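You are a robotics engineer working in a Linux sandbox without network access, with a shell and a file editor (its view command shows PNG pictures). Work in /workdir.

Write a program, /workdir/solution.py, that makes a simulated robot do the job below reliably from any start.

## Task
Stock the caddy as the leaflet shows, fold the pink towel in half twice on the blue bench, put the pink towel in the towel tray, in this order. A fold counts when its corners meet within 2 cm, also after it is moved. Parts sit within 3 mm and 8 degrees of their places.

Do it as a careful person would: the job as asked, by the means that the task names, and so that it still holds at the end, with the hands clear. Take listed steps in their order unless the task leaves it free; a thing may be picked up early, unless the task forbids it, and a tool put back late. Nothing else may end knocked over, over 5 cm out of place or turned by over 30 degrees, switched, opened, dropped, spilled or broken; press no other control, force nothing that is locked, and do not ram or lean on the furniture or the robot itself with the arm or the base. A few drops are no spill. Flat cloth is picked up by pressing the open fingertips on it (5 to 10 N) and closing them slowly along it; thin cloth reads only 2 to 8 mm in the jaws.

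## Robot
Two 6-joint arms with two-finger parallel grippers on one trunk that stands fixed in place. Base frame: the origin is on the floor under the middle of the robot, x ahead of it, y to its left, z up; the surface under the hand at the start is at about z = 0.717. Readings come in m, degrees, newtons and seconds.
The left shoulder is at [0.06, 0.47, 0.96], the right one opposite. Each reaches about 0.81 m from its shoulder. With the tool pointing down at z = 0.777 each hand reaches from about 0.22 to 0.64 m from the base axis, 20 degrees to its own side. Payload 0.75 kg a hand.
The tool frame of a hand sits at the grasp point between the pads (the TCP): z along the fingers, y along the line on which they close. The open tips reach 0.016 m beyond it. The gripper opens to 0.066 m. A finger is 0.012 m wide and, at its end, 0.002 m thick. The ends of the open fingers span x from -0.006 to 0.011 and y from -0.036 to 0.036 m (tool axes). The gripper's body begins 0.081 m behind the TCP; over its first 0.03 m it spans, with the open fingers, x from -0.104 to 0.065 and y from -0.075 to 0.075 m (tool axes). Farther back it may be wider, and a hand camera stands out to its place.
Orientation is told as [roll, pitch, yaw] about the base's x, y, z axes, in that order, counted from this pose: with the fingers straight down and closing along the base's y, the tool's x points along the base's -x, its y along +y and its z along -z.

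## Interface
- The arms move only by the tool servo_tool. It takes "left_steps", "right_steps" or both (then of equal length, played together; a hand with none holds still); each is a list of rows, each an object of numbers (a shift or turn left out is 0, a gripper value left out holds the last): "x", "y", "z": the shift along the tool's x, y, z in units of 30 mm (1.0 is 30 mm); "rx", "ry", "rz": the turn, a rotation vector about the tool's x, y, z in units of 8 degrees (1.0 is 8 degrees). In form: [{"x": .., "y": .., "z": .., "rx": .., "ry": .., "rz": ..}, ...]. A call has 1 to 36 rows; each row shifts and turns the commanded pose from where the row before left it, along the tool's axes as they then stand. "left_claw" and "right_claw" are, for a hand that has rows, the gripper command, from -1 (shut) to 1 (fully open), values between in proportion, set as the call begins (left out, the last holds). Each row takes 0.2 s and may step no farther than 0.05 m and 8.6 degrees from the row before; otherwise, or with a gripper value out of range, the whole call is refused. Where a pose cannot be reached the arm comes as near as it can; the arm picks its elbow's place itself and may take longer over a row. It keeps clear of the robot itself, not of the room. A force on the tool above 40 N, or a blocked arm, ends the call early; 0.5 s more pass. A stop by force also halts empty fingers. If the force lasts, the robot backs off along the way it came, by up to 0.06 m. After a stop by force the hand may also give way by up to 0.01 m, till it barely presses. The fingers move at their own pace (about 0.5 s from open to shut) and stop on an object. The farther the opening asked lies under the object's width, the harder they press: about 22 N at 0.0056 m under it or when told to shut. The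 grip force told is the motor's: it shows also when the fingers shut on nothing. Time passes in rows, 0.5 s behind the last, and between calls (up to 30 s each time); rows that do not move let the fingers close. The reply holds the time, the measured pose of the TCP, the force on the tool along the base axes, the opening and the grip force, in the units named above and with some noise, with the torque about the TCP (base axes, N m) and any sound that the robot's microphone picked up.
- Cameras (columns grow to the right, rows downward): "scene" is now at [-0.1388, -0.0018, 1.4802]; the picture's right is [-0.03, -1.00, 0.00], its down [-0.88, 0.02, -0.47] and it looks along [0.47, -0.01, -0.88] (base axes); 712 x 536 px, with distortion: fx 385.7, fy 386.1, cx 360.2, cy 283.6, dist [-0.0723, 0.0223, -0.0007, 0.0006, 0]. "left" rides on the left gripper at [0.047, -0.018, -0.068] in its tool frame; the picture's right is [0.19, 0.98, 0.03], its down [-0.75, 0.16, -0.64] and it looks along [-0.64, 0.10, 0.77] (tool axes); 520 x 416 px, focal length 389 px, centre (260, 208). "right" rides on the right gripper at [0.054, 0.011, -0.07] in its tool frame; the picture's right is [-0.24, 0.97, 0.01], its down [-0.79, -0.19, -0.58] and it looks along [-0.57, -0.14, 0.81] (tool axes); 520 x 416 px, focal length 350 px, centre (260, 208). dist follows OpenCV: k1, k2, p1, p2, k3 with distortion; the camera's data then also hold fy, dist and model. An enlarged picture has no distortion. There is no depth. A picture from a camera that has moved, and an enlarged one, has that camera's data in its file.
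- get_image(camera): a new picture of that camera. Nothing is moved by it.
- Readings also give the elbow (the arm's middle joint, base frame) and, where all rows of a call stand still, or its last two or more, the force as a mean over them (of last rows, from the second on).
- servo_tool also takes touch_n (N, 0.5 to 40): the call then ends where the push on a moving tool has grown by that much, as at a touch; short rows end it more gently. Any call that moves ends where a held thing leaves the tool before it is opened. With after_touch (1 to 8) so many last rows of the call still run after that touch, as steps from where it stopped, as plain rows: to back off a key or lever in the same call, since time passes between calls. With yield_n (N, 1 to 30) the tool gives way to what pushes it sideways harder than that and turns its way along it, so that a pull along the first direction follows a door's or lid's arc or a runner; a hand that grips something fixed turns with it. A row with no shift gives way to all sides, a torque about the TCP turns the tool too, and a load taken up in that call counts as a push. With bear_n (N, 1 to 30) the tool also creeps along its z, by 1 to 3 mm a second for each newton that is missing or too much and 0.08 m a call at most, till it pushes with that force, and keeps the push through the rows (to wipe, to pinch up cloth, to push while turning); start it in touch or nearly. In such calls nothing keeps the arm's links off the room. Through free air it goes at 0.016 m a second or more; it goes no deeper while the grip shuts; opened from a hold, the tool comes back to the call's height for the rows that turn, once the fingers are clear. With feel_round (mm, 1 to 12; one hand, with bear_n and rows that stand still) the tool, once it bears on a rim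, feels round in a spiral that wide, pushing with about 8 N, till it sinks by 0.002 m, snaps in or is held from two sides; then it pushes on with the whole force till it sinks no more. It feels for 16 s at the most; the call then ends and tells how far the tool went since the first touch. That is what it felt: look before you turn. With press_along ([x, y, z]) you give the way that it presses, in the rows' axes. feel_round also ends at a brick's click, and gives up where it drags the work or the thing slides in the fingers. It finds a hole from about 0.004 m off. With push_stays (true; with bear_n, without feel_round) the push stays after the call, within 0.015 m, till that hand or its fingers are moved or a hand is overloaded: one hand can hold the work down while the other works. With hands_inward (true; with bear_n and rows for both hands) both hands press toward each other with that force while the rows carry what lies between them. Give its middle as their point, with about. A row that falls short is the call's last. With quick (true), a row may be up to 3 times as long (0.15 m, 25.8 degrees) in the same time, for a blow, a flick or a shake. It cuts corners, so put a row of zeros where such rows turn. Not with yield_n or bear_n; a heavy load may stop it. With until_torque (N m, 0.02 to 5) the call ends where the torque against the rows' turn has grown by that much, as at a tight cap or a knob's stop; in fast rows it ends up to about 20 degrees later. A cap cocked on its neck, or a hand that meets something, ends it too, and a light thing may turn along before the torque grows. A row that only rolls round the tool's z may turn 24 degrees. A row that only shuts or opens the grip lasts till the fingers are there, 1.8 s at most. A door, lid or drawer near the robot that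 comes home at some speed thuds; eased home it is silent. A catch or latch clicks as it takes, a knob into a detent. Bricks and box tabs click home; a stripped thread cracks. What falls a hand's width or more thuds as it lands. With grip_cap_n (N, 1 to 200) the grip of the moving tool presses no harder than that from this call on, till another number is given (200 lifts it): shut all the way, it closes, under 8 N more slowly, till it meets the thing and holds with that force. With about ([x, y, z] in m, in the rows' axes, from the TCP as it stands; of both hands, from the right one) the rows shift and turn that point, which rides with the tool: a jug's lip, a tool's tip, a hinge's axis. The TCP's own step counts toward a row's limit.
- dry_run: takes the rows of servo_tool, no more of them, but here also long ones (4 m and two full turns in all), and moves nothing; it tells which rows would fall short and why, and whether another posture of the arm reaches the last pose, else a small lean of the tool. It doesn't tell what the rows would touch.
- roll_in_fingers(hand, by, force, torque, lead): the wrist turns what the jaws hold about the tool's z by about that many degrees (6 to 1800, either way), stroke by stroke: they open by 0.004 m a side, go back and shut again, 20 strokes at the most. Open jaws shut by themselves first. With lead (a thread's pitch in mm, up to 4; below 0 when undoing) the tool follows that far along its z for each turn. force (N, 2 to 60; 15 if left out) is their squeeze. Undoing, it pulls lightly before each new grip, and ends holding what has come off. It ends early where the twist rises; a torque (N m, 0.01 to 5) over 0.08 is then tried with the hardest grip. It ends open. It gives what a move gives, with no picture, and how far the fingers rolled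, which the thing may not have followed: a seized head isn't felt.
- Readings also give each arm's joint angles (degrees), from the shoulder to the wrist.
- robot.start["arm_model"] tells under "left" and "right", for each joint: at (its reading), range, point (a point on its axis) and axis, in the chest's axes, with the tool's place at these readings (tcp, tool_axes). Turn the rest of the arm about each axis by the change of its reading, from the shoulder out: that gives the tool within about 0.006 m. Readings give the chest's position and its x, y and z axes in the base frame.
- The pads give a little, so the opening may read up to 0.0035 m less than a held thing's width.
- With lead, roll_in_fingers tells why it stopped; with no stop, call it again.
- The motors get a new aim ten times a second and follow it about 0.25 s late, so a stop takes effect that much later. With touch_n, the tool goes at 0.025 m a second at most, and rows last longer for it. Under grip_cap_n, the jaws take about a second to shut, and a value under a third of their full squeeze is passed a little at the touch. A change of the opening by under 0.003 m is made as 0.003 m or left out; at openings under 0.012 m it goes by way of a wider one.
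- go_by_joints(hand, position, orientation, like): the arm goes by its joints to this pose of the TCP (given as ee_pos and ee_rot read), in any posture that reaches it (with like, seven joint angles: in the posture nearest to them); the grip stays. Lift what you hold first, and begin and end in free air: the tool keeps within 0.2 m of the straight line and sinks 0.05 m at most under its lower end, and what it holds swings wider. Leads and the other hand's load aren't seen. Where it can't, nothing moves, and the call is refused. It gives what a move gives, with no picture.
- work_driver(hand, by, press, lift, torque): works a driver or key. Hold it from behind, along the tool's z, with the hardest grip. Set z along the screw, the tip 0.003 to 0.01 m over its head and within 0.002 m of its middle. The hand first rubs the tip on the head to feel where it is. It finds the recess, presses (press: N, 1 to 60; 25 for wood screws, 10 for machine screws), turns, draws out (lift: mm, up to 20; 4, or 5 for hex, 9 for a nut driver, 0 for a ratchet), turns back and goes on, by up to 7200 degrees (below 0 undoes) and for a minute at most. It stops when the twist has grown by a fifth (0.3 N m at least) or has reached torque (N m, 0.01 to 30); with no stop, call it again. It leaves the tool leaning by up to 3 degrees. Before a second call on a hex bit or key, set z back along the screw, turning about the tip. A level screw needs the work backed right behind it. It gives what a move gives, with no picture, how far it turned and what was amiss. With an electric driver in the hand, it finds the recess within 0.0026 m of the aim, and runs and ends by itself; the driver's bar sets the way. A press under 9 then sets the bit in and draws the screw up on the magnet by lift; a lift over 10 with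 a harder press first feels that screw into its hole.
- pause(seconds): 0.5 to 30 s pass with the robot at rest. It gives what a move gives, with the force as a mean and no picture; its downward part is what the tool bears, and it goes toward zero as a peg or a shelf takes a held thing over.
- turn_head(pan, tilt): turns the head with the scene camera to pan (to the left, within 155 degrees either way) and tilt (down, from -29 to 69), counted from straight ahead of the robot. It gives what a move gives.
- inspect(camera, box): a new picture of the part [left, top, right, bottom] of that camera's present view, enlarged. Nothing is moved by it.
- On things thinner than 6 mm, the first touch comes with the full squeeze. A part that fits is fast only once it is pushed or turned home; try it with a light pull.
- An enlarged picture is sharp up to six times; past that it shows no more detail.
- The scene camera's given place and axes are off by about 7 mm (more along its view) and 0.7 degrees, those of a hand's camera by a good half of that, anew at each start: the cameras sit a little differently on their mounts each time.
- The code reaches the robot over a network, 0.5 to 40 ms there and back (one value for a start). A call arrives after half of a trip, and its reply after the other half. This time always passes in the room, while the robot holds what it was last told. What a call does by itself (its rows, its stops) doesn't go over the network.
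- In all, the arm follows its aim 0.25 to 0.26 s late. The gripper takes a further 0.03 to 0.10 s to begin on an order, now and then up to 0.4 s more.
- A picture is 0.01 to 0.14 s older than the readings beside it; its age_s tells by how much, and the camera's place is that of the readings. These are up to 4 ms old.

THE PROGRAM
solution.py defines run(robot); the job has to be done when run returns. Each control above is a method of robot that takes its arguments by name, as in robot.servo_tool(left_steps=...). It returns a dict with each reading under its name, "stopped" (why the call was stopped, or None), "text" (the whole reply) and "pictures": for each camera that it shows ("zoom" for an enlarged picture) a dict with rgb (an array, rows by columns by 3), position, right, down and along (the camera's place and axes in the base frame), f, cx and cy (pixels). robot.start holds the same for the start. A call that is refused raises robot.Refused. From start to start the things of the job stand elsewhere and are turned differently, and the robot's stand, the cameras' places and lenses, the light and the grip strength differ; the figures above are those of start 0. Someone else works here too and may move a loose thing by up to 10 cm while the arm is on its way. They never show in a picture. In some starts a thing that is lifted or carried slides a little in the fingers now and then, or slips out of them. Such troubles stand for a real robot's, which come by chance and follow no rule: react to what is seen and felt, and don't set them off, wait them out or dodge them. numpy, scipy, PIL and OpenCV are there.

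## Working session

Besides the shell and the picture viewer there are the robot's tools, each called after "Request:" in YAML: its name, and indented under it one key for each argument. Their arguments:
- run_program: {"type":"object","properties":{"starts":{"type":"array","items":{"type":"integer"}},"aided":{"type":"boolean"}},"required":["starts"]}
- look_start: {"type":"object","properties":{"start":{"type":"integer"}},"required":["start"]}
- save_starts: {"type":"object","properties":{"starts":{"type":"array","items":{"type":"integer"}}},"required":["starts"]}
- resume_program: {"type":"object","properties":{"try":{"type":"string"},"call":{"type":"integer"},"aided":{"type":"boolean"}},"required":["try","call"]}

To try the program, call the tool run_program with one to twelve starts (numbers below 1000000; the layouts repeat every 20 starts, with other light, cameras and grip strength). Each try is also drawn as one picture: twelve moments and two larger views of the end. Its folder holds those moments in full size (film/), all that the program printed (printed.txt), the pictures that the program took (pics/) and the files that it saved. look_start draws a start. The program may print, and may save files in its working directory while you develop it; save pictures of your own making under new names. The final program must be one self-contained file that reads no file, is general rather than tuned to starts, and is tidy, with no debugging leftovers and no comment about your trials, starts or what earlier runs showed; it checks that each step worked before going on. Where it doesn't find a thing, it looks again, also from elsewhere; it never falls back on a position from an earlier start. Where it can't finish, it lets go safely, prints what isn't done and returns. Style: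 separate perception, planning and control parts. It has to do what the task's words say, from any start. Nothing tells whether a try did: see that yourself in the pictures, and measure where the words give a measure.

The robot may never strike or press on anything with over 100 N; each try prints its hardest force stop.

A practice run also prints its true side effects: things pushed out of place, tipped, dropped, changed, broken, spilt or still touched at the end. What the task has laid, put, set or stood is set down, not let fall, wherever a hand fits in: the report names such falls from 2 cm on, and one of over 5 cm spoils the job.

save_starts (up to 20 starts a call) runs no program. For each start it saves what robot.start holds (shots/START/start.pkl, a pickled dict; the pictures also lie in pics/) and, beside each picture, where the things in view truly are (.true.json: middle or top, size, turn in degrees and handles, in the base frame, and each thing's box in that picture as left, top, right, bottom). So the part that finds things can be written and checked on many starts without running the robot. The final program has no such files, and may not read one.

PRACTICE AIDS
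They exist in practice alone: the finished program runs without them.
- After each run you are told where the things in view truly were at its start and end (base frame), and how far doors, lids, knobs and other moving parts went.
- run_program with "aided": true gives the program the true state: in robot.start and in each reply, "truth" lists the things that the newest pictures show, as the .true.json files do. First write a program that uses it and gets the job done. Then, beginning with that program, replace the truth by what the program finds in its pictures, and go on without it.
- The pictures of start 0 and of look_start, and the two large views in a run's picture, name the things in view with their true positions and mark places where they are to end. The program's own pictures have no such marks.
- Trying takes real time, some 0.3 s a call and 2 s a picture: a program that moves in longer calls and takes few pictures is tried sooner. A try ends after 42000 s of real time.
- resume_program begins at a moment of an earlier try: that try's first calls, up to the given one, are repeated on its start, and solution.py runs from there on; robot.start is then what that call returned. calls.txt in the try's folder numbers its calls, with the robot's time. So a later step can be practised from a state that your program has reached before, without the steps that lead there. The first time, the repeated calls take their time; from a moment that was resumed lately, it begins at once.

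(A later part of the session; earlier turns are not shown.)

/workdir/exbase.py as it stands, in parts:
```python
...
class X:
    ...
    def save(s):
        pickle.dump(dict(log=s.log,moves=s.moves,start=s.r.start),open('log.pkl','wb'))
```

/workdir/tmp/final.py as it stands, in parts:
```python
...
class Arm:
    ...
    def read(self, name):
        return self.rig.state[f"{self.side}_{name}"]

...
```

```bash
cd /workdir && cat src/50_task.py
```

```text
# ======================================================================
# The job
# ======================================================================

# Distance, yaw, lean and roll of the looks at the caddy that calibrate the left arm.
CALIBRATION_LOOKS = ((0.40, 0, 10, 0), (0.30, -70, 0, 0), (0.27, -40, -18, 0), (0.30, 0, -8, -18),
                     (0.24, 0, 0, 0), (0.27, 80, -8, 0), (0.33, 35, 10, 10))
# The same for looks at the board, each after its target in the caddy's frame.
CADDY_LOOK = (0.0, 0.0, 0.27, -10, -8, 0)
BOARD_LOOKS = ((-0.17, 0.0, 0.40, 0, -22, 0), (-0.22, 0.06, 0.33, 0, -25, 6),
               (-0.22, -0.06, 0.33, 0, -25, -6), (-0.14, 0.0, 0.34, -40, 0, 0))
FURTHER_LOOKS = ((-0.2, 0.06, 0.33, 60, -5, 0), (0.03, 0.0, 0.33, 70, -10, 0),
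                 (-0.05, -0.18, 0.33, -20, -20, 0), (-0.2, -0.18, 0.33, -60, -20, 0))
PART_GRIP = 18
MOST_SWING = np.radians(22)
MOST_LIKE_SETBACKS = 4
# Where a part is tried, relative to the middle of its hole.
ENTRY_TRIES = (*np.zeros((3, 3)), *(0.0018 * circle(4)), *(0.003 * circle(6)))


def look_at(arm, target, distance, yaw, lean, roll, lowest):
    """Takes the camera to a view of the target, the hand no lower than this, and looks."""
    T = viewpoint(arm.body, target, distance, yaw, lean, roll)
    T[2, 3] = max(T[2, 3], lowest)
    arm.move(within_reach(arm.body, T), rest=4)
    return arm.look()


def search_caddy(arm, view, height, scale=1.0):
    """A view that shows the caddy, this one or another, and the caddy as it is seen there."""
    lookouts = [pose([0.33, y, height + 0.3], hand_rotation(0.0, np.radians(lean)))
                for lean in (-5, -25) for y in (0.32, 0.2, 0.44, 0.0)]
    while True:
        caddy = find_caddy(view, height, scale)
        if caddy:
            return view, caddy
        if not lookouts:
            raise Failure("the caddy was not found")
        arm.move(within_reach(arm.body, lookouts.pop(0)), rest=4)
        view = arm.look()


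class Stocking:
    """Fills the caddy with one arm."""

    def __init__(self, arm):
        self.arm, self.body = arm, arm.body
        self.caddy, self.loose, self.filled = None, [], []
        # The part in the hand (tool frame), and where its foot last was.
        self.held, self.last_foot = None, np.zeros(3)

    def seated(self, but=None):
        return [self.caddy.part_in(hole) for hole in without(self.filled, but)]

    def parts(self):
        return self.loose + self.seated()

    def clear_height(self):
        """Above the tops of all parts."""
        tops = [part.hull()[:, 2].max() for part in (self.caddy.part_in(HOLES[0]), *self.loose)]
        return max(tops) + 0.014

    def stands_on_board(self, part):
        return part.tilt < 0.07 and abs(part.foot[2] - self.caddy.board_height) < 0.005

    def measure(self):
        """Finds the caddy and the parts, and calibrates the arm on them."""
        arm, height = self.arm, TOLD_BENCH_HEIGHT + 0.03
        for farther in (0.0, 0.03, -0.02):
            view, caddy = search_caddy(arm, arm.look(), height)
            arm.balance = arm.balance * board_balance(view, caddy)
            middle = view.on_level(view.project(caddy.frame[:3, 3]), height)
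            views = [look_at(arm, middle, distance + farther, *angles, height + 0.12)
                     for distance, *angles in CALIBRATION_LOOKS]
            found = [(v, v.project(seen.point(RING_CENTRES)))
                     for v in (view, *views) if (seen := find_caddy(v, height))]
            if len(found) < 6:
                continue
            self.caddy, miss = calibrate_on_caddy(self.body, views, found, caddy)
            note("calib", len(found), miss, np.degrees(self.body.errors[:6]), self.body.errors[6:] * 1e3, self.caddy.scale, self.caddy.frame[:3, 3] * 1e3)
            if miss < 2.0:
                board_views = self.survey()
                self.caddy, miss = calibrate_on_caddy(self.body, views + board_views, found, self.caddy,
                                                      list(filter(self.stands_on_board, self.loose)))
                note("calib", len(found), miss, np.degrees(self.body.errors[:6]), self.body.errors[6:] * 1e3, self.caddy.scale, self.caddy.frame[:3, 3] * 1e3)
                KEEP['left'] = self.body.errors; KEEP['caddy'] = (self.caddy.frame, self.caddy.scale); KEEP['left_balance'] = arm.balance
                return self.read_board(board_views)
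            self.body.errors = np.zeros(12)
        raise Failure("the caddy could not be measured")

    def find_caddy_again(self):
        """After somebody has moved it."""
        caddy = self.caddy
        for distance in (0.42, 0.28):
            view = look_at(self.arm, caddy.point([0.03, 0, 0]), distance, 0, -10, 0,
                           self.clear_height() + 0.09)
            view, seen = search_caddy(self.arm, view, caddy.top, caddy.scale)
            middle = view.on_level(view.project(seen.frame[:3, 3]), caddy.top)
            caddy = levelled(Caddy(pose(middle, seen.frame[:3, :3]), caddy.scale))
        return caddy

    def look(self, x, y, distance, turned, lean, roll):
        yaw = np.degrees(bearing(self.caddy.frame[:3, 0])) + turned
        return look_at(self.arm, apply(self.caddy.frame, [x, y, 0]), distance, yaw, lean, roll,
                       self.clear_height() + 0.04)

    def survey(self):
        """Sees anew where the caddy and all parts are; returns the views of the board."""
        close = self.look(*CADDY_LOOK)
        self.caddy = track_caddy(close, self.caddy, self.seated(), self.loose) or self.find_caddy_again()
        views = []
        for looks in (BOARD_LOOKS, FURTHER_LOOKS):
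            views += [self.look(*how) for how in looks]
            self.read_board([close, *views])
            if len(self.parts()) == len(HOLES):
                break
        return views

    def read_board(self, views):
        self.filled = [hole for hole in HOLES if seat_evidence(views, self.caddy, hole, self.seated(hole))
                       > (0.45 if hole in self.filled else 0.72)]
        wanted = [KINDS[hole[0]] for hole in HOLES if hole not in self.filled]
        self.loose = find_parts(views, self.caddy, wanted, self.seated())
        note("BOARD", len(self.filled), len(self.loose), [(p.kind.colour, round(np.degrees(p.tilt)), mm(p.middle)) for p in self.loose if not self.stands_on_board(p)])

    def over(self, T):
        """The pose, lifted until the whole hand is clear of the parts' tops."""
        lowest = apply(T, hand_points(self.body, FULL_OPENING))[:, 2].min()
        return shifted(T, UP * max(0.0, self.clear_height() - lowest))

    def run(self):
        self.measure()
        self.fill()

    def fill(self):
        setbacks = Counter()
        while holes := self.open_holes():
            try:
                self.work_on(holes)
                if not self.open_holes():
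                    self.check_all()
                if self.open_holes() == holes:
                    setbacks["a fallen part could not be stood up"] += 0.5
            except Failure as failure:
                note("FAIL", failure)
                setbacks[str(failure)] += 1
                self.let_go()
                self.survey()
            for reason, count in setbacks.items():
                if count > MOST_LIKE_SETBACKS:
                    raise Failure(reason)

    def undone(self):
        return (f"{len(HOLES) - len(self.filled)} parts are not in the caddy, "
                "the towel is not folded and not in the tray")

    def open_holes(self):
        """The empty holes of the leaflet's first step that has any."""
        steps = ([hole for hole in HOLES if KINDS[hole[0]] in step and hole not in self.filled]
                 for step in LEAFLET_STEPS)
        return next(filter(None, steps), [])

    def work_on(self, holes):
        """Fills one of these holes or, if a part for them has fallen over, rights that."""
        due = [part for part in self.loose if any(part.kind.colour == hole[0] for hole in holes)]
        strays = [part for part in due if not self.stands_on_board(part)]
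        if strays:
            due = [self.examine(strays[0])]
            if due[0].tilt >= UPRIGHT:
                return self.set_right(due[0])
        if not due:
            raise Failure("a part was not found")
        others = [part for part in self.parts() if part not in due]
        self.seat(*plan_step(self.body, self.caddy, holes, due, others)[1:])

    def examine(self, part):
        """Looks at a stray part from close by, from both of its ends and from a side."""
        natural = bearing(part.middle - self.body.chain.shoulder)
        turns = np.clip(wrap(bearing(part.frame[:3, 2]) - natural + np.array([0, np.pi])), -2.2, 2.2)
        views = [look_at(self.arm, part.middle, 0.23, yaw, 0, 0, self.clear_height() + 0.03)
                 for yaw in np.degrees(natural + np.linspace(*turns, 3))]
        self.loose.remove(part)
        fit = fit_either_way(part, views, self.parts(), self.last_foot)
        if fit.share < 0.45:
            raise Failure(f"the {part.kind.name} is not where it was")
        self.loose.append(fit.part)
        return fit.part

    def set_right(self, part):
        self.loose.remove(part)
        plan = plan_righting(self.body, part, self.caddy, self.parts())
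        self.take(part, plan)
        self.put_down(plan.goal)

    def seat(self, part, hole):
        self.loose.remove(part)
        part = self.approach(part, plan_seating(self.body, part, self.caddy, hole, self.parts()))
        plan = plan_seating(self.body, part, self.caddy, hole, self.parts())
        self.take(part, plan)
        in_caddy = inverse(self.caddy.frame) @ plan.goal
        self.carry(plan.goal)
        self.aim(in_caddy)
        self.enter(self.caddy.frame @ in_caddy)
        self.set_down(self.caddy.frame @ in_caddy)
        self.check_seat(hole)

    def approach(self, part, plan):
        """The part as it is seen from close by."""
        hand = tips_at(part.middle, 0.0) if plan.take is None else plan.take
        self.arm.move(self.over(drawn_back(hand)), rest=3, opening=FULL_OPENING)
        fit = fit_part(part, [self.arm.look()], standing_freedom(part.kind), self.parts())
        note(part.kind.name, "hover", fit.agreeing, fit.sought, (fit.part.foot - part.foot) * 1e3)
        if fit.share < 0.4:
            raise Failure(f"the {part.kind.name} is not where it was")
        return fit.part

    def take(self, part, plan):
        arm, hand = self.arm, plan.take
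        if plan.merit < -0.012:
            raise Failure(f"the fingers cannot get at the {part.kind.name}")
        note("PLAN", part.kind.colour, mm(plan.merit), [np.degrees([yaw_of(T), np.arcsin(T[:3, 2] @ heading(yaw_of(T)))]).round() for T in (hand, plan.goal @ inverse(part.frame) @ hand)], round(np.degrees(part.tilt)), round(np.degrees(part.at(plan.goal).tilt)))
        by_way = [self.over(plumb(hand))] if part.tilt >= UPRIGHT else []
        arm.move(*by_way, self.over(hand), opening=opening_for(part, hand, TAKING_PLAY))
        over = part.hull()[:, 2].max() + 0.005 - apply(hand, TIP)[2]
        if not arm.lower(hand, (over + 0.012, over, 0.007, 0.0)) or arm.miss(hand, TIP)[1] > 0.007:
            raise Failure(f"the fingers did not get round the {part.kind.name}")
        note("at grasp", np.array(arm.miss(hand, TIP)) * 1e3)
        arm.grip(0.0, rest=4, grip_cap_n=PART_GRIP)
        self.held = centred(part.at(inverse(arm.where()) @ part.frame))
        self.check_hold()

    def holds(self):
        return self.held is not None and -0.005 < self.arm.opening() - self.held.width(np.eye(4)) < 0.003

    def check_hold(self):
        self.last_foot = apply(self.arm.where(), self.held.foot)
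        if not self.holds():
            raise Failure(f"the {self.held.kind.name} is not in the hand")

    def see_in_hand(self):
        self.check_hold()
        view = self.arm.look()
        before, self.held = self.held, fit_held_part(self.held, view, self.parts())
        if before.frame[:3, 2] @ self.held.frame[:3, 2] < np.cos(MOST_SWING):
            raise Failure(f"the {before.kind.name} has swung round in the fingers")
        return view

    def has_entered(self):
        """Whether the held part is in its hole, rather than pushed back through the fingers."""
        view = self.arm.look()
        held = fit_held_part(replace(self.held, seated=True), view, self.parts())
        return max(apply(view.tool, [held.foot, self.held.foot])[:, 2]) < self.caddy.top - 0.004

    def hand_for(self, goal, above=0.0):
        """The hand's pose with the held part in this frame, or so far above it."""
        return shifted(goal @ inverse(self.held.frame), UP * above)

    def carry(self, goal):
        """Takes the part to over its goal, watching it; where it has slid, the way is planned anew."""
        for _ in range(MOST_LIKE_SETBACKS):
            held = self.held
            for leg in legs_of(carry_way(self.body, held, self.arm.where(), self.hand_for(goal),
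                                         self.caddy, self.parts())):
                whole = self.arm.move(*leg, speed=0.08)
                note("way", np.array(self.arm.miss(leg[-1], self.held.foot)) * 1e3)
                self.see_in_hand()
                if not whole:
                    raise Failure(f"the {held.kind.name} met something on its way")
                if np.linalg.norm(self.held.foot - held.foot) > 0.004:
                    break
            else:
                return
        raise Failure(f"the {self.held.kind.name} keeps sliding in the fingers")

    def aim(self, in_caddy):
        """Sees, from over the hole, how the part sits in the hand and where exactly the caddy is."""
        over = self.hand_for(self.caddy.frame @ in_caddy, HOLE_DEPTH * self.caddy.scale + 0.026)
        self.arm.move(over, speed=0.05, rest=3)
        view = self.see_in_hand()
        caddy = track_caddy(view, self.caddy, self.seated(),
                            [self.held.at(view.tool @ self.held.frame), *self.loose])
        if caddy is None:
            raise Failure("the caddy is not where it was")
        self.caddy = caddy

    def enter(self, goal):
        """Brings the part's foot into the mouth of its hole; on the rim, lifts and tries again."""
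        arm, depth = self.arm, HOLE_DEPTH * self.caddy.scale
        for aside in ENTRY_TRIES:
            arm.lower(shifted(self.hand_for(goal, depth), aside), (0.013,))
            self.see_in_hand()
            rim = shifted(self.hand_for(goal, depth), aside)
            arm.lower(rim, (0.004,))
            for _ in range(3):
                self.check_hold()
                short = arm.press(shifted(rim, -0.007 * UP), self.held.foot)
                note("entering", (apply(arm.where(), self.held.foot) - apply(rim, self.held.foot)) * 1e3, arm.read("force"))
                if short < 0.003:
                    break
            if self.has_entered():
                return
            arm.move(shifted(arm.where(), 0.022 * UP), speed=0.05)
        raise Failure(f"the {self.held.kind.name} does not go into its hole")

    def set_down(self, goal):
        """Lowers the part until it stands, and leaves it."""
        arm, held, home = self.arm, self.held, self.hand_for(goal)
        for _ in range(4):
            short = arm.press(shifted(home, -0.002 * UP), held.foot)
            note("home", (apply(arm.where(), held.foot) - apply(home, held.foot)) * 1e3, arm.read("force"))
            if short < 0.004 or not self.holds():
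                break
        self.held, self.last_foot = None, goal[:3, 3]
        arm.grip(opening_for(held, np.eye(4), RELEASE_PLAY), rest=3)
        arm.move(shifted(home, UP * 0.012), speed=0.04)
        arm.move(self.over(home), speed=0.08)

    def put_down(self, goal):
        """Brings the held part to a place on the board."""
        self.carry(goal)
        self.see_in_hand()
        self.arm.lower(self.hand_for(goal), (0.005,))
        self.loose.append(self.held.at(goal))
        self.set_down(goal)
        self.straighten()

    def straighten(self):
        self.arm.move(self.over(within_reach(self.body, plumb(self.arm.where()))), opening=FULL_OPENING)

    def check_seat(self, hole):
        self.arm.move(drawn_back(self.arm.where()), rest=4, opening=FULL_OPENING)
        if seat_evidence([self.arm.look()], self.caddy, hole, self.parts()) < 0.65:
            raise Failure(f"the {KINDS[hole[0]].name} does not sit in its hole")
        self.filled.append(hole)

    def check_all(self):
        view = self.look(*CADDY_LOOK)
        if any(seat_evidence([view], self.caddy, hole, self.seated(hole)) < 0.5 for hole in HOLES):
            raise Failure("a part no longer sits in its hole")

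    def let_go(self):
        """Sets down what the hand still holds, and lifts the hand clear."""
        arm = self.arm
        if self.holds():
            part = self.held.at(arm.where() @ self.held.frame)
            with suppress(Failure):
                self.put_down(part.resting_at(free_spots(part, self.caddy, self.parts(), 1)[0]).frame)
        self.held = None
        arm.grip(arm.opening() + 0.008)
        arm.move(shifted(self.over(arm.where()), 0.02 * UP), speed=0.08)
        self.straighten()
```

Request:
run_program:
  starts: [120,121,122,123,124,125,126,127,128,129]

```text
start 120: the program ran to its end; ended at 582 s after 439 calls; force stops 0; side effects: none; picture: runs/075_start120/film.png
truly, at the start (base frame, m): mouthwash beaker middle [0.434, 0.26, 0.76], turned -88.0 degrees; polish tub middle [0.4, 0.427, 0.746], turned 99.0 degrees; brushing timer middle [0.434, 0.386, 0.76], turned 143.0 degrees; microbrush tube middle [0.345, 0.469, 0.757], turned -87.0 degrees; mixing pot middle [0.302, 0.408, 0.743], turned -8.0 degrees; mixing pot middle [0.276, 0.317, 0.743], turned 96.0 degrees; varnish bottle middle [0.354, 0.378, 0.755], turned -130.0 degrees; varnish bottle middle [0.366, 0.258, 0.755], turned -88.0 degrees; floss dispenser middle [0.32, 0.334, 0.748], turned 26.0 degrees; pink towel middle [0.467, 0.018, 0.72], its own corners [[0.307, 0.171, 0.72], [0.315, -0.131, 0.721], [0.619, -0.129, 0.72], [0.611, 0.174, 0.72]], 100% lying open; blue bench top [0.592, 0.018, 0.717], turned -88.0 degrees; towel tray top [0.433, -0.288, 0.721], turned -81.0 degrees; hygiene set-up board middle [0.435, 0.347, 0.721], turned -88.0 degrees; hygiene caddy middle [0.541, 0.351, 0.737], turned -88.0 degrees; towel tray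 middle [0.433, -0.288, 0.728], turned -81.0 degrees
truly, at the end (base frame, m): mouthwash beaker middle [0.561, 0.428, 0.768], turned -65.0 degrees; polish tub middle [0.568, 0.366, 0.754], turned 131.0 degrees; mixing pot middle [0.513, 0.264, 0.751], turned -76.0 degrees; mixing pot middle [0.51, 0.309, 0.751], turned 149.0 degrees; varnish bottle middle [0.506, 0.389, 0.762], turned 14.0 degrees; floss dispenser middle [0.502, 0.432, 0.756], turned -88.0 degrees; pink towel middle [0.44, -0.285, 0.734], its own corners [[0.506, -0.215, 0.73], [0.505, -0.213, 0.736], [0.506, -0.22, 0.742], [0.503, -0.215, 0.724]], 25% lying open; towel tray top [0.433, -0.288, 0.721], turned -81.0 degrees; hygiene set-up board middle [0.435, 0.347, 0.721], turned -88.0 degrees; towel tray middle [0.433, -0.288, 0.728], turned -81.0 degrees; hygiene caddy middle [0.541, 0.351, 0.737], turned -88.0 degrees

start 121: the program ran to its end; ended at 589 s after 454 calls; force stops 0; side effects: none; picture: runs/075_start121/film.png
truly, at the start (base frame, m): mouthwash beaker middle [0.411, 0.231, 0.757], turned -82.0 degrees; polish tub middle [0.383, 0.372, 0.742], turned -34.0 degrees; brushing timer middle [0.416, 0.326, 0.756], turned 135.0 degrees; microbrush tube middle [0.313, 0.392, 0.753], turned -116.0 degrees; mixing pot middle [0.254, 0.403, 0.739], turned 116.0 degrees; mixing pot middle [0.288, 0.23, 0.739], turned -44.0 degrees; varnish bottle middle [0.352, 0.331, 0.751], turned -75.0 degrees; varnish bottle middle [0.301, 0.285, 0.751], turned -130.0 degrees; floss dispenser middle [0.236, 0.308, 0.744], turned 65.0 degrees; pink towel middle [0.471, -0.013, 0.716], its own corners [[0.296, 0.123, 0.717], [0.335, -0.177, 0.718], [0.637, -0.143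, 0.717], [0.598, 0.157, 0.717]], 100% lying open; blue bench top [0.595, -0.001, 0.714], turned -82.0 degrees; towel tray top [0.499, -0.363, 0.718], turned -90.0 degrees; hygiene set-up board middle [0.405, 0.311, 0.717], turned -82.0 degrees; hygiene caddy middle [0.522, 0.328, 0.733], turned -82.0 degrees
truly, at the end (base frame, m): mouthwash beaker middle [0.536, 0.409, 0.766], turned -44.0 degrees; polish tub middle [0.548, 0.345, 0.75], turned 52.0 degrees; brushing timer middle [0.557, 0.292, 0.764], turned 107.0 degrees; microbrush tube middle [0.563, 0.245, 0.761], turned -120.0 degrees; mixing pot middle [0.502, 0.236, 0.747], turned 53.0 degrees; mixing pot middle [0.495, 0.282, 0.747], turned 83.0 degrees; varnish bottle middle [0.482, 0.364, 0.759], turned 51.0 degrees; varnish bottle middle [0.487, 0.324, 0.759], turned -174.0 degrees; floss dispenser middle [0.473, 0.407, 0.752], turned 97.0 degrees; pink towel middle [0.499, -0.364, 0.73], its own corners [[0.568, -0.294, 0.726], [0.568, -0.29, 0.732], [0.568, -0.301, 0.738], [0.568, -0.297, 0.721]], 27% lying open; blue bench top [0.595, -0.001, 0.714], turned -82.0 degrees; towel tray top [0.499, -0.363, 0.718], turned -90.0 degrees; hygiene set-up board middle [0.405, 0.311, 0.717], turned -82.0 degrees; towel tray middle [0.499, -0.363, 0.724], turned -90.0 degrees; hygiene caddy middle [0.522, 0.328, 0.733], turned -82.0 degrees

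start 122: the program ran to its end; ended at 653 s after 516 calls; force stops 0; side effects: none; picture: runs/075_start122/film.png
truly, at the start (base frame, m): mouthwash beaker middle [0.462, 0.17, 0.756], turned -81.0 degrees; polish tub middle [0.42, 0.311, 0.741], turned -125.0 degrees; brushing timer middle [0.359, 0.335, 0.755], turned -26.0 degrees; microbrush tube middle [0.331, 0.2, 0.752], turned 96.0 degrees; mixing pot middle [0.325, 0.125, 0.738], turned -14.0 degrees; varnish bottle middle [0.403, 0.24, 0.75], turned 178.0 degrees; varnish bottle middle [0.442, 0.253, 0.75], turned -169.0 degrees; pink towel middle [0.527, -0.074, 0.714], its own corners [[0.349, 0.058, 0.714], [0.394, -0.241, 0.715], [0.694, -0.202, 0.714], [0.65, 0.097, 0.714]], 100% lying open; blue bench top [0.651, -0.06, 0.712], turned -81.0 degrees; towel tray top [0.549, -0.36, 0.716], turned -98.0 degrees; hygiene set-up board middle [0.455, 0.248, 0.716], turned -81.0 degrees; hygiene caddy middle [0.573, 0.267, 0.732], turned -81.0 degrees; towel tray middle [0.549, -0.36, 0.722], turned -98.0 degrees
truly, at the end (base frame, m): mouthwash beaker middle [0.584, 0.348, 0.764], turned -51.0 degrees; polish tub middle [0.598, 0.285, 0.749], turned -125.0 degrees; brushing timer middle [0.608, 0.232, 0.763], turned -36.0 degrees; microbrush tube middle [0.616, 0.185, 0.76], turned 85.0 degrees; mixing pot middle [0.547, 0.22, 0.746], turned -180.0 degrees; mixing pot middle [0.554, 0.175, 0.746], turned -35.0 degrees; varnish bottle middle [0.531, 0.303, 0.758], turned -83.0 degrees; varnish bottle middle [0.537, 0.263, 0.758], turned 125.0 degrees; floss dispenser middle [0.522, 0.345, 0.751], turned 98.0 degrees; pink towel middle [0.547, -0.368, 0.729], its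 own corners [[0.609, -0.292, 0.724], [0.609, -0.295, 0.73], [0.605, -0.298, 0.736], [0.605, -0.294, 0.718]], 25% lying open; blue bench top [0.651, -0.06, 0.712], turned -81.0 degrees; towel tray top [0.549, -0.369, 0.716], turned -83.0 degrees; towel tray middle [0.549, -0.369, 0.722], turned -83.0 degrees; hygiene set-up board middle [0.455, 0.248, 0.716], turned -81.0 degrees

start 123: the program ran to its end; ended at 570 s after 442 calls; force stops 0; side effects: none; picture: runs/075_start123/film.png
truly, at the start (base frame, m): mouthwash beaker middle [0.449, 0.209, 0.762], turned -92.0 degrees; polish tub middle [0.454, 0.369, 0.746], turned -102.0 degrees; brushing timer middle [0.441, 0.284, 0.761], turned -85.0 degrees; microbrush tube middle [0.308, 0.36, 0.758], turned -91.0 degrees; mixing pot middle [0.312, 0.407, 0.743], turned 78.0 degrees; mixing pot middle [0.326, 0.269, 0.743], turned -132.0 degrees; varnish bottle middle [0.36, 0.401, 0.756], turned 126.0 degrees; varnish bottle middle [0.383, 0.212, 0.756], turned -92.0 degrees; floss dispenser middle [0.35, 0.339, 0.748], turned 95.0 degrees; pink towel middle [0.464, -0.04, 0.719], its own corners [[0.316, 0.125, 0.719], [0.301, -0.177, 0.72], [0.603, -0.199, 0.719], [0.619, 0.104, 0.719]], 100% lying open; blue bench top [0.588, -0.05, 0.716], turned -92.0 degrees; towel tray top [0.455, -0.35, 0.72], turned -104.0 degrees; hygiene set-up board middle [0.458, 0.29, 0.72], turned -92.0 degrees; hygiene caddy middle [0.563, 0.286, 0.737], turned -92.0 degrees; towel tray middle [0.455, -0.35, 0.727], turned -104.0 degrees
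truly, at the end (base frame, m): mouthwash beaker middle [0.592, 0.368, 0.771], turned -72.0 degrees; polish tub middle [0.593, 0.299, 0.755], turned -103.0 degrees; brushing timer middle [0.592, 0.242, 0.77], turned -103.0 degrees; microbrush tube middle [0.59, 0.192, 0.767], turned -72.0 degrees; mixing pot middle [0.524, 0.193, 0.752], turned -3.0 degrees; mixing pot middle [0.526, 0.242, 0.752], turned -32.0 degrees; varnish bottle middle [0.526, 0.289, 0.764], turned 115.0 degrees; varnish bottle middle [0.527, 0.331, 0.764], turned -124.0 degrees; floss dispenser middle [0.526, 0.378, 0.757], turned 87.0 degrees; pink towel middle [0.456, -0.351, 0.733], its own corners [[0.541, -0.301, 0.728], [0.542, -0.291, 0.734], [0.543, -0.309, 0.74], [0.54, -0.308, 0.723]], 27% lying open; blue bench top [0.588, -0.05, 0.716], turned -92.0 degrees; towel tray top [0.455, -0.35, 0.72], turned -104.0 degrees; towel tray middle [0.455, -0.35, 0.727], turned -104.0 degrees; hygiene set-up board middle [0.458, 0.29, 0.72], turned -92.0 degrees

start 124: the program ran to its end; ended at 574 s after 447 calls; force stops 0; side effects: none; picture: runs/075_start124/film.png
truly, at the start (base frame, m): mouthwash beaker middle [0.441, 0.184, 0.765], turned -96.0 degrees; polish tub middle [0.46, 0.371, 0.75], turned 46.0 degrees; brushing timer middle [0.395, 0.36, 0.764], turned 150.0 degrees; microbrush tube middle [0.34, 0.351, 0.761], turned 172.0 degrees; mixing pot middle [0.355, 0.394, 0.747], turned -106.0 degrees; mixing pot middle [0.326, 0.201, 0.747], turned -118.0 degrees; varnish bottle middle [0.388, 0.286, 0.759], turned -133.0 degrees; varnish bottle middle [0.374, 0.19, 0.759], turned -96.0 degrees; floss dispenser middle [0.452, 0.304, 0.752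], turned 127.0 degrees; pink towel middle [0.442, -0.06, 0.724], its own corners [[0.303, 0.113, 0.724], [0.272, -0.188, 0.725], [0.573, -0.226, 0.724], [0.605, 0.075, 0.724]], 100% lying open; blue bench top [0.566, -0.077, 0.721], turned -96.0 degrees; towel tray top [0.444, -0.396, 0.725], turned -92.0 degrees; hygiene set-up board middle [0.454, 0.271, 0.725], turned -96.0 degrees; hygiene caddy middle [0.559, 0.26, 0.741], turned -96.0 degrees; caddy leaflet middle [0.74, -0.134, 0.849], turned -103.0 degrees; towel tray middle [0.444, -0.396, 0.731], turned -92.0 degrees
truly, at the end (base frame, m): mouthwash beaker middle [0.592, 0.336, 0.773], turned -71.0 degrees; polish tub middle [0.588, 0.271, 0.758], turned -1.0 degrees; brushing timer middle [0.585, 0.218, 0.772], turned 123.0 degrees; microbrush tube middle [0.58, 0.17, 0.769], turned 136.0 degrees; mixing pot middle [0.518, 0.176, 0.755], turned -33.0 degrees; mixing pot middle [0.523, 0.221, 0.755], turned -24.0 degrees; varnish bottle middle [0.528, 0.305, 0.767], turned -40.0 degrees; varnish bottle middle [0.525, 0.264, 0.767], turned -153.0 degrees; floss dispenser middle [0.53, 0.349, 0.76], turned 84.0 degrees; pink towel middle [0.45, -0.4, 0.738], its own corners [[0.53, -0.343, 0.734], [0.534, -0.341, 0.739], [0.533, -0.355, 0.746], [0.528, -0.347, 0.728]], 27% lying open; blue bench top [0.566, -0.077, 0.721], turned -96.0 degrees; towel tray top [0.444, -0.396, 0.725], turned -92.0 degrees; towel tray middle [0.444, -0.396, 0.731], turned -92.0 degrees; hygiene set-up board middle [0.454, 0.271, 0.725], turned -96.0 degrees

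start 125: the program ran to its end; ended at 579 s after 441 calls; force stops 0; side effects: none; picture: runs/075_start125/film.png
truly, at the start (base frame, m): mouthwash beaker middle [0.453, 0.24, 0.76], turned -85.0 degrees; polish tub middle [0.418, 0.412, 0.745], turned -119.0 degrees; brushing timer middle [0.437, 0.32, 0.759], turned 80.0 degrees; microbrush tube middle [0.391, 0.357, 0.756], turned -25.0 degrees; mixing pot middle [0.288, 0.381, 0.742], turned -98.0 degrees; mixing pot middle [0.297, 0.254, 0.742], turned -36.0 degrees; varnish bottle middle [0.339, 0.348, 0.754], turned -135.0 degrees; varnish bottle middle [0.38, 0.234, 0.754], turned -85.0 degrees; floss dispenser middle [0.309, 0.32, 0.747], turned 110.0 degrees; pink towel middle [0.499, -0.012, 0.717], its own corners [[0.331, 0.134, 0.717], [0.353, -0.168, 0.718], [0.656, -0.152, 0.717], [0.635, 0.15, 0.717]], 100% lying open; blue bench top [0.623, -0.007, 0.714], turned -85.0 degrees; towel tray top [0.6, -0.324, 0.718], turned -119.0 degrees; hygiene set-up board middle [0.452, 0.316, 0.719], turned -85.0 degrees; hygiene caddy middle [0.566, 0.325, 0.735], turned -85.0 degrees
truly, at the end (base frame, m): mouthwash beaker middle [0.585, 0.408, 0.769], turned -59.0 degrees; polish tub middle [0.594, 0.341, 0.753], turned -165.0 degrees; brushing timer middle [0.6, 0.285, 0.768], turned 63.0 degrees; microbrush tube middle [0.604, 0.236, 0.765], turned -31.0 degrees; mixing pot middle [0.539, 0.23, 0.75], turned -164.0 degrees; mixing pot middle [0.535, 0.278, 0.75], turned 28.0 degrees; varnish bottle middle [0.529, 0.323, 0.763], turned 159.0 degrees; varnish bottle middle [0.526, 0.365, 0.763], turned 29.0 degrees; floss dispenser middle [0.52, 0.41, 0.755], turned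 93.0 degrees; pink towel middle [0.6, -0.323, 0.731], its own corners [[0.584, -0.223, 0.727], [0.584, -0.224, 0.733], [0.592, -0.231, 0.739], [0.582, -0.228, 0.721]], 26% lying open; blue bench top [0.623, -0.007, 0.714], turned -85.0 degrees; towel tray top [0.6, -0.324, 0.718], turned -119.0 degrees; hygiene set-up board middle [0.452, 0.316, 0.719], turned -85.0 degrees; hygiene caddy middle [0.566, 0.325, 0.735], turned -86.0 degrees

start 126: the program ran to its end; ended at 576 s after 449 calls; force stops 0; side effects: none; picture: runs/075_start126/film.png
truly, at the start (base frame, m): mouthwash beaker middle [0.455, 0.164, 0.762], turned -81.0 degrees; polish tub middle [0.43, 0.322, 0.747], turned 38.0 degrees; brushing timer middle [0.468, 0.26, 0.761], turned -66.0 degrees; microbrush tube middle [0.325, 0.316, 0.758], turned -142.0 degrees; mixing pot middle [0.271, 0.274, 0.744], turned 16.0 degrees; mixing pot middle [0.348, 0.254, 0.744], turned 83.0 degrees; varnish bottle middle [0.29, 0.2, 0.756], turned 160.0 degrees; varnish bottle middle [0.385, 0.153, 0.756], turned -81.0 degrees; floss dispenser middle [0.287, 0.234, 0.749], turned 3.0 degrees; pink towel middle [0.517, -0.073, 0.721], its own corners [[0.34, 0.06, 0.721], [0.383, -0.239, 0.722], [0.684, -0.202, 0.721], [0.642, 0.097, 0.721]], 100% lying open; blue bench top [0.641, -0.06, 0.718], turned -81.0 degrees; towel tray top [0.501, -0.406, 0.722], turned -85.0 degrees; hygiene set-up board middle [0.447, 0.25, 0.722], turned -81.0 degrees; hygiene caddy middle [0.558, 0.267, 0.738], turned -81.0 degrees; towel tray middle [0.501, -0.406, 0.728], turned -85.0 degrees
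truly, at the end (base frame, m): mouthwash beaker middle [0.57, 0.347, 0.77], turned -53.0 degrees; polish tub middle [0.583, 0.284, 0.755], turned 36.0 degrees; brushing timer middle [0.593, 0.232, 0.769], turned -67.0 degrees; microbrush tube middle [0.6, 0.185, 0.766], turned -164.0 degrees; mixing pot middle [0.538, 0.175, 0.752], turned -45.0 degrees; mixing pot middle [0.532, 0.22, 0.752], turned -173.0 degrees; varnish bottle middle [0.524, 0.262, 0.764], turned 130.0 degrees; varnish bottle middle [0.518, 0.302, 0.764], turned 39.0 degrees; floss dispenser middle [0.508, 0.345, 0.757], turned 98.0 degrees; pink towel middle [0.505, -0.402, 0.735], its own corners [[0.581, -0.335, 0.731], [0.575, -0.332, 0.736], [0.575, -0.34, 0.742], [0.577, -0.338, 0.725]], 26% lying open; blue bench top [0.641, -0.06, 0.718], turned -81.0 degrees; towel tray top [0.501, -0.406, 0.722], turned -85.0 degrees; towel tray middle [0.501, -0.406, 0.728], turned -85.0 degrees; hygiene set-up board middle [0.448, 0.25, 0.722], turned -81.0 degrees

start 127: the program ran to its end; ended at 552 s after 433 calls; force stops 0; side effects: none; picture: runs/075_start127/film.png
truly, at the start (base frame, m): mouthwash beaker middle [0.442, 0.254, 0.77], turned -86.0 degrees; polish tub middle [0.337, 0.395, 0.754], turned -143.0 degrees; brushing timer middle [0.446, 0.329, 0.768], turned 151.0 degrees; microbrush tube middle [0.442, 0.459, 0.765], turned 55.0 degrees; mixing pot middle [0.274, 0.42, 0.751], turned 132.0 degrees; mixing pot middle [0.291, 0.243, 0.751], turned 178.0 degrees; varnish bottle middle [0.342, 0.342, 0.763], turned -178.0 degrees; varnish bottle middle [0.372, 0.249, 0.763], turned -86.0 degrees; floss dispenser middle [0.409, 0.392, 0.756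], turned -143.0 degrees; pink towel middle [0.484, 0.011, 0.727], its own corners [[0.319, 0.158, 0.727], [0.337, -0.143, 0.728], [0.64, -0.131, 0.727], [0.622, 0.171, 0.727]], 100% lying open; blue bench top [0.608, 0.014, 0.724], turned -86.0 degrees; towel tray top [0.557, -0.295, 0.728], turned -66.0 degrees; hygiene set-up board middle [0.441, 0.339, 0.728], turned -86.0 degrees; hygiene caddy middle [0.552, 0.346, 0.745], turned -86.0 degrees
truly, at the end (base frame, m): mouthwash beaker middle [0.571, 0.428, 0.778], turned -61.0 degrees; polish tub middle [0.579, 0.362, 0.762], turned -100.0 degrees; brushing timer middle [0.585, 0.307, 0.777], turned 134.0 degrees; microbrush tube middle [0.588, 0.258, 0.774], turned 27.0 degrees; mixing pot middle [0.524, 0.254, 0.759], turned 55.0 degrees; mixing pot middle [0.52, 0.3, 0.759], turned -68.0 degrees; varnish bottle middle [0.514, 0.386, 0.772], turned -65.0 degrees; varnish bottle middle [0.516, 0.344, 0.772], turned -134.0 degrees; floss dispenser middle [0.507, 0.431, 0.764], turned -87.0 degrees; pink towel middle [0.559, -0.293, 0.742], its own corners [[0.594, -0.199, 0.737], [0.601, -0.2, 0.742], [0.607, -0.208, 0.751], [0.589, -0.202, 0.731]], 27% lying open; blue bench top [0.608, 0.014, 0.724], turned -86.0 degrees; towel tray top [0.557, -0.295, 0.728], turned -66.0 degrees; hygiene set-up board middle [0.441, 0.339, 0.728], turned -86.0 degrees; hygiene caddy middle [0.552, 0.346, 0.745], turned -86.0 degrees; towel tray middle [0.557, -0.295, 0.734], turned -66.0 degrees

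start 128: the program ran to its end; ended at 597 s after 447 calls; force stops 0; side effects: none; picture: runs/075_start128/film.png
truly, at the start (base frame, m): mouthwash beaker middle [0.414, 0.343, 0.756], turned -89.0 degrees; polish tub middle [0.393, 0.483, 0.74], turned -176.0 degrees; brushing timer middle [0.433, 0.423, 0.755], turned 143.0 degrees; microbrush tube middle [0.342, 0.536, 0.752], turned -31.0 degrees; mixing pot middle [0.425, 0.545, 0.737], turned 36.0 degrees; mixing pot middle [0.304, 0.323, 0.737], turned -127.0 degrees; varnish bottle middle [0.317, 0.452, 0.75], turned -98.0 degrees; varnish bottle middle [0.348, 0.342, 0.75], turned -89.0 degrees; floss dispenser middle [0.268, 0.403, 0.743], turned -108.0 degrees; pink towel middle [0.444, 0.097, 0.713], its own corners [[0.286, 0.253, 0.713], [0.289, -0.05, 0.714], [0.593, -0.052, 0.713], [0.589, 0.251, 0.713]], 100% lying open; blue bench top [0.568, 0.095, 0.71], turned -89.0 degrees; towel tray top [0.557, -0.224, 0.714], turned -74.0 degrees; hygiene set-up board middle [0.417, 0.427, 0.714], turned -89.0 degrees; hygiene caddy middle [0.521, 0.429, 0.731], turned -89.0 degrees; towel tray middle [0.557, -0.224, 0.721], turned -74.0 degrees
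truly, at the end (base frame, m): mouthwash beaker middle [0.545, 0.511, 0.765], turned -72.0 degrees; polish tub middle [0.549, 0.445, 0.749], turned -151.0 degrees; brushing timer middle [0.553, 0.388, 0.764], turned 114.0 degrees; microbrush tube middle [0.554, 0.338, 0.76], turned -60.0 degrees; mixing pot middle [0.487, 0.385, 0.746], turned 57.0 degrees; mixing pot middle [0.488, 0.336, 0.746], turned 173.0 degrees; varnish bottle middle [0.484, 0.429, 0.758], turned 172.0 degrees; varnish bottle middle [0.484, 0.471, 0.758], turned -28.0 degrees; floss dispenser middle [0.479, 0.517, 0.751], turned -90.0 degrees; pink towel middle [0.559, -0.212, 0.727], its own corners [[0.612, -0.13, 0.723], [0.613, -0.129, 0.729], [0.617, -0.14, 0.735], [0.612, -0.13, 0.717]], 26% lying open; blue bench top [0.568, 0.095, 0.71], turned -89.0 degrees; towel tray top [0.557, -0.224, 0.714], turned -74.0 degrees; hygiene set-up board middle [0.417, 0.427, 0.714], turned -89.0 degrees; hygiene caddy middle [0.521, 0.429, 0.731], turned -89.0 degrees

start 129: the program ran to its end; ended at 674 s after 511 calls; force stops 0; side effects: none; picture: runs/075_start129/film.png
truly, at the start (base frame, m): mouthwash beaker middle [0.441, 0.334, 0.757], turned -88.0 degrees; polish tub middle [0.426, 0.525, 0.743], turned 96.0 degrees; brushing timer middle [0.366, 0.446, 0.756], turned 171.0 degrees; microbrush tube middle [0.453, 0.445, 0.753], turned 159.0 degrees; mixing pot middle [0.277, 0.51, 0.74], turned -166.0 degrees; mixing pot middle [0.316, 0.305, 0.74], turned -60.0 degrees; varnish bottle middle [0.355, 0.507, 0.751], turned 94.0 degrees; varnish bottle middle [0.366, 0.331, 0.751], turned -88.0 degrees; floss dispenser middle [0.283, 0.402, 0.745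], turned 162.0 degrees; pink towel middle [0.477, 0.089, 0.718], its own corners [[0.315, 0.241, 0.718], [0.325, -0.061, 0.719], [0.629, -0.058, 0.718], [0.619, 0.245, 0.718]], 100% lying open; blue bench top [0.601, 0.089, 0.715], turned -88.0 degrees; towel tray top [0.489, -0.211, 0.719], turned -110.0 degrees; hygiene set-up board middle [0.443, 0.418, 0.719], turned -88.0 degrees; hygiene caddy middle [0.561, 0.422, 0.734], turned -88.0 degrees; towel tray middle [0.489, -0.211, 0.726], turned -110.0 degrees
truly, at the end (base frame, m): mouthwash beaker middle [0.582, 0.497, 0.765], turned -65.0 degrees; polish tub middle [0.587, 0.436, 0.75], turned 76.0 degrees; brushing timer middle [0.591, 0.385, 0.764], turned 133.0 degrees; microbrush tube middle [0.592, 0.341, 0.761], turned 149.0 degrees; mixing pot middle [0.533, 0.337, 0.748], turned 96.0 degrees; mixing pot middle [0.532, 0.381, 0.748], turned -139.0 degrees; varnish bottle middle [0.527, 0.46, 0.759], turned 135.0 degrees; varnish bottle middle [0.529, 0.422, 0.759], turned -7.0 degrees; floss dispenser middle [0.523, 0.501, 0.752], turned 92.0 degrees; pink towel middle [0.485, -0.224, 0.732], its own corners [[0.556, -0.161, 0.727], [0.557, -0.148, 0.731], [0.558, -0.159, 0.739], [0.548, -0.172, 0.722]], 26% lying open; blue bench top [0.601, 0.089, 0.715], turned -88.0 degrees; towel tray top [0.489, -0.214, 0.719], turned -93.0 degrees; hygiene set-up board middle [0.443, 0.418, 0.719], turned -88.0 degrees; hygiene caddy middle [0.562, 0.422, 0.734], turned -88.0 degrees
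```

```bash
cd /workdir; for d in runs/075_*; do echo $d $(wc -c < $d/printed.txt) "$(cat $d/printed.txt | head -3)"; done; ls runs/075_start129; head -5 runs/075_start129/calls.txt; cat st.sh; cat an36.py | head -60
```

```text
runs/075_start120 0 
runs/075_start121 0 
runs/075_start122 0 
runs/075_start123 0 
runs/075_start124 0 
runs/075_start125 0 
runs/075_start126 0 
runs/075_start127 0 
runs/075_start128 0 
runs/075_start129 0 
calls.txt
film
film.png
pics
printed.txt
solution.py
1 4.2 s servo_tool
2 4.2 s get_image
3 6.4 s servo_tool
4 6.4 s get_image
5 10.0 s servo_tool
#!/bin/bash
for d in runs/$1_start*; do echo "== $d $(tail -1 $d/out.txt)"; grep -E "FAIL|EXC|BOARD|ways|!!" $d/out.txt | grep -v "BOARD 0 9 \[\]" | cut -c1-${2:-220} | head -${3:-14}; done
# compact table of towel results
import sys,re,glob,numpy as np
A=[]
for d in sorted(sum([glob.glob(f'runs/{r}_start*') for r in sys.argv[1:]],[])):
    o=open(d+'/out.txt').read();f=lambda k:eval(re.findall(k+r' (.*)',o)[-1])
    fails=re.findall(r'(?:FAIL|EXC) (.{0,60})',o)
    if 'LAID' not in o: print(d[5:],fails);continue
    a,b,c=np.array(f('FOLD1')),f('FOLD2'),f('LAID');row=[*a[0,:2],*a[1,:2],*b[1],*b[3],b[5],*c[1],*c[3],c[5],c[7],b[3][0]+b[3][1]-b[3][2]];A.append(row)
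    fmt='%3d %2d %3d %2d | x%3d%3d%3d y%3d%3d%3d =%2d | x%3d%3d%3d y%3d%3d%3d =%2d (%2d) G%2d'
    print('%-7s'%(d[5:9]+d[14:]),fmt%tuple(row),*[round(float(g)*1e4) for g in re.findall(r'\] gap \[(\S+)\]',o)],re.findall(r'in tray .* (\S+)',o)[-1],fails or '')
for n,v in(('mean',np.mean(A,0)),('std',np.std(A,0))): print('%-7s'%n,fmt%tuple(np.round(v)))
```

View /workdir/runs/075_start129/film.png

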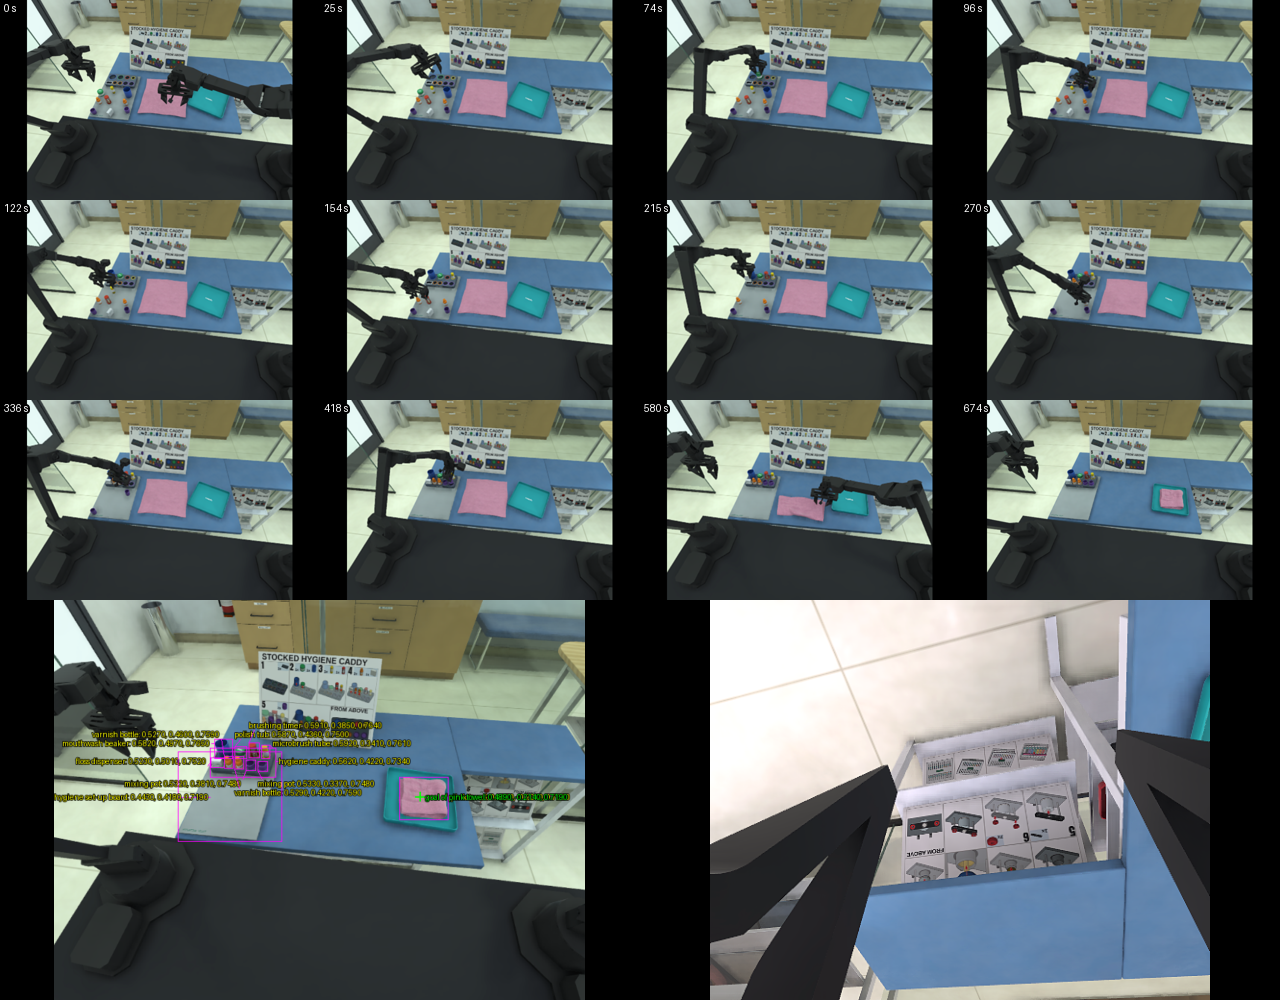

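```bash
cd /workdir && cat > score.py <<'E'
import numpy as np,itertools,sys
D={
120:[[0.506,-0.215,0.73],[0.505,-0.213,0.736],[0.506,-0.22,0.742],[0.503,-0.215,0.724]],
121:[[0.568,-0.294,0.726],[0.568,-0.29,0.732],[0.568,-0.301,0.738],[0.568,-0.297,0.721]],
122:[[0.609,-0.292,0.724],[0.609,-0.295,0.73],[0.605,-0.298,0.736],[0.605,-0.294,0.718]],
123:[[0.541,-0.301,0.728],[0.542,-0.291,0.734],[0.543,-0.309,0.74],[0.54,-0.308,0.723]],
124:[[0.53,-0.343,0.734],[0.534,-0.341,0.739],[0.533,-0.355,0.746],[0.528,-0.347,0.728]],
125:[[0.584,-0.223,0.727],[0.584,-0.224,0.733],[0.592,-0.231,0.739],[0.582,-0.228,0.721]],
126:[[0.581,-0.335,0.731],[0.575,-0.332,0.736],[0.575,-0.34,0.742],[0.577,-0.338,0.725]],
127:[[0.594,-0.199,0.737],[0.601,-0.2,0.742],[0.607,-0.208,0.751],[0.589,-0.202,0.731]],
128:[[0.612,-0.13,0.723],[0.613,-0.129,0.729],[0.617,-0.14,0.735],[0.612,-0.13,0.717]],
129:[[0.556,-0.161,0.727],[0.557,-0.148,0.731],[0.558,-0.159,0.739],[0.548,-0.172,0.722]],
}
exec(open('score_more.py').read())
for k,c in D.items():
    if k<int(sys.argv[1]): continue
    c=np.array(c)*1e3;P=list(itertools.combinations(range(4),2))
    print(k,'from above %.1f'%max(np.linalg.norm((c[i]-c[j])[:2]) for i,j in P),' in space %.1f'%max(np.linalg.norm(c[i]-c[j]) for i,j in P),' '.join('%d%d:%2.0f'%(i,j,np.linalg.norm(c[i]-c[j])) for i,j in P))
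E
touch score_more.py; python3 score.py 0; ls runs/075_start129/pics | tail -40 | tr '\n' ' '; cat m4.py | head -30
```

```text
120 from above 7.1  in space 18.9 01: 6 02:13 03: 7 12: 9 13:12 23:19
121 from above 11.0  in space 17.5 01: 7 02:14 03: 6 12:13 13:13 23:17
122 from above 7.2  in space 18.4 01: 7 02:14 03: 7 12: 8 13:13 23:18
123 from above 18.0  in space 20.3 01:12 02:15 03: 9 12:19 13:20 23:17
124 from above 14.0  in space 20.3 01: 7 02:17 03: 7 12:16 13:14 23:20
125 from above 11.3  in space 20.8 01: 6 02:16 03: 8 12:12 13:13 23:21
126 from above 8.0  in space 17.2 01: 8 02:13 03: 8 12:10 13:13 23:17
127 from above 19.0  in space 27.6 01: 9 02:21 03: 8 12:13 13:16 23:28
128 from above 11.7  in space 21.2 01: 6 02:16 03: 6 12:13 13:12 23:21
129 from above 25.6  in space 27.2 01:14 02:12 03:14 12:14 13:27 23:24
454_right.json 454_right.png 465_right.json 465_right.png 468_right.json 468_right.png 470_right.json 470_right.png 472_right.json 472_right.png 474_left.json 474_left.png 475_right.json 475_right.png 490_left.json 490_left.png 491_right.json 491_right.png 499_right.json 499_right.png 501_right.json 501_right.png 503_right.json 503_right.png 517_left.json 517_left.png 529_right.json 529_right.png 531_right.json 531_right.png 533_right.json 533_right.png 535_right.json 535_right.png 537_right.json 537_right.png 556_right.json 556_right.png 558_right.json 558_right.png # rectified strip after fold 1 and bundle after fold 2, contrast-enhanced
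import sys,re,glob,lib;from lib import *
lib.note=lambda *a:0
from PIL import Image,ImageDraw
def rect(v,mid,yaw,hx,hy):
    x,y=np.meshgrid(np.arange(hx,-hx,-.001),np.arange(hy,-hy,-.001),indexing='ij')
    P=mid+x[...,None]*heading(yaw)+y[...,None]*heading(yaw+np.pi/2);px=v.project(P.reshape(-1,3)).reshape(*x.shape,2).astype(np.float32)
    g=cv2.remap(np.float32(v.rgb),px[...,0],px[...,1],cv2.INTER_LINEAR);m=g[...,0]>g[...,1]+15;g=cv2.GaussianBlur(g.sum(-1),(0,0),1)
    return np.uint8(np.clip(140+500*(g/np.median(g[m])-1),0,255)*m)
T=[]
for d in sorted(sum([glob.glob(f'runs/{r}_start*') for r in sys.argv[1:]],[])):
    o=open(d+'/out.txt').read()
    if 'FOLD2' not in o: continue
    ims=[];rig,V,caddy,L=load(d,after=int(re.findall(r'\[(\d+) \S+\] FOLD1',o)[-1]))
    for key,hy in(('FOLD1',.165),('FOLD2',.088)):
        n=int(re.findall(r'\[(\d+) \S+\] '+key,o)[-1]);m=re.findall(r'survey \d+ (\[.*?\]) \[.*?\] (\S+)',o[o.rindex(key):])[0]
        c=[rect(v,np.array(eval(m[0]))/1e3,np.radians(float(m[1])),.088,hy) for v in V if n<v.call<n+7 and v.side=='right']
        ims.append(max(c,key=lambda i:(i>0).sum()))
    im=Image.fromarray(np.hstack(ims)).convert('RGB');f=eval(re.findall('FOLD2 (.*)',o)[-1]);ImageDraw.Draw(im).text((200,165),d[5:]+' y'+str(f[3]),fill=(255,255,0));T.append(im)
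w,h=T[0].size;W=Image.new('RGB',(3*w,h*((len(T)+2)//3)))
for i,im in enumerate(T): W.paste(im,(w*(i%3),h*(i//3)))
W.save('/tmp/m.png')
```

```bash
cd /workdir && python3 - <<'E'
from PIL import Image,ImageDraw
d='runs/075_start129/pics/'
n=['490_left','491_right','501_right','503_right','517_left','529_right','531_right','537_right','558_right']
W=Image.new('RGB',(520*3,416*3))
for i,x in enumerate(n):
    im=Image.open(d+x+'.png').convert('RGB');ImageDraw.Draw(im).text((5,5),x,fill=(255,255,0));W.paste(im,(520*(i%3),416*(i//3)))
W.save('/tmp/m.png')
E
```

```text
(no output)
```

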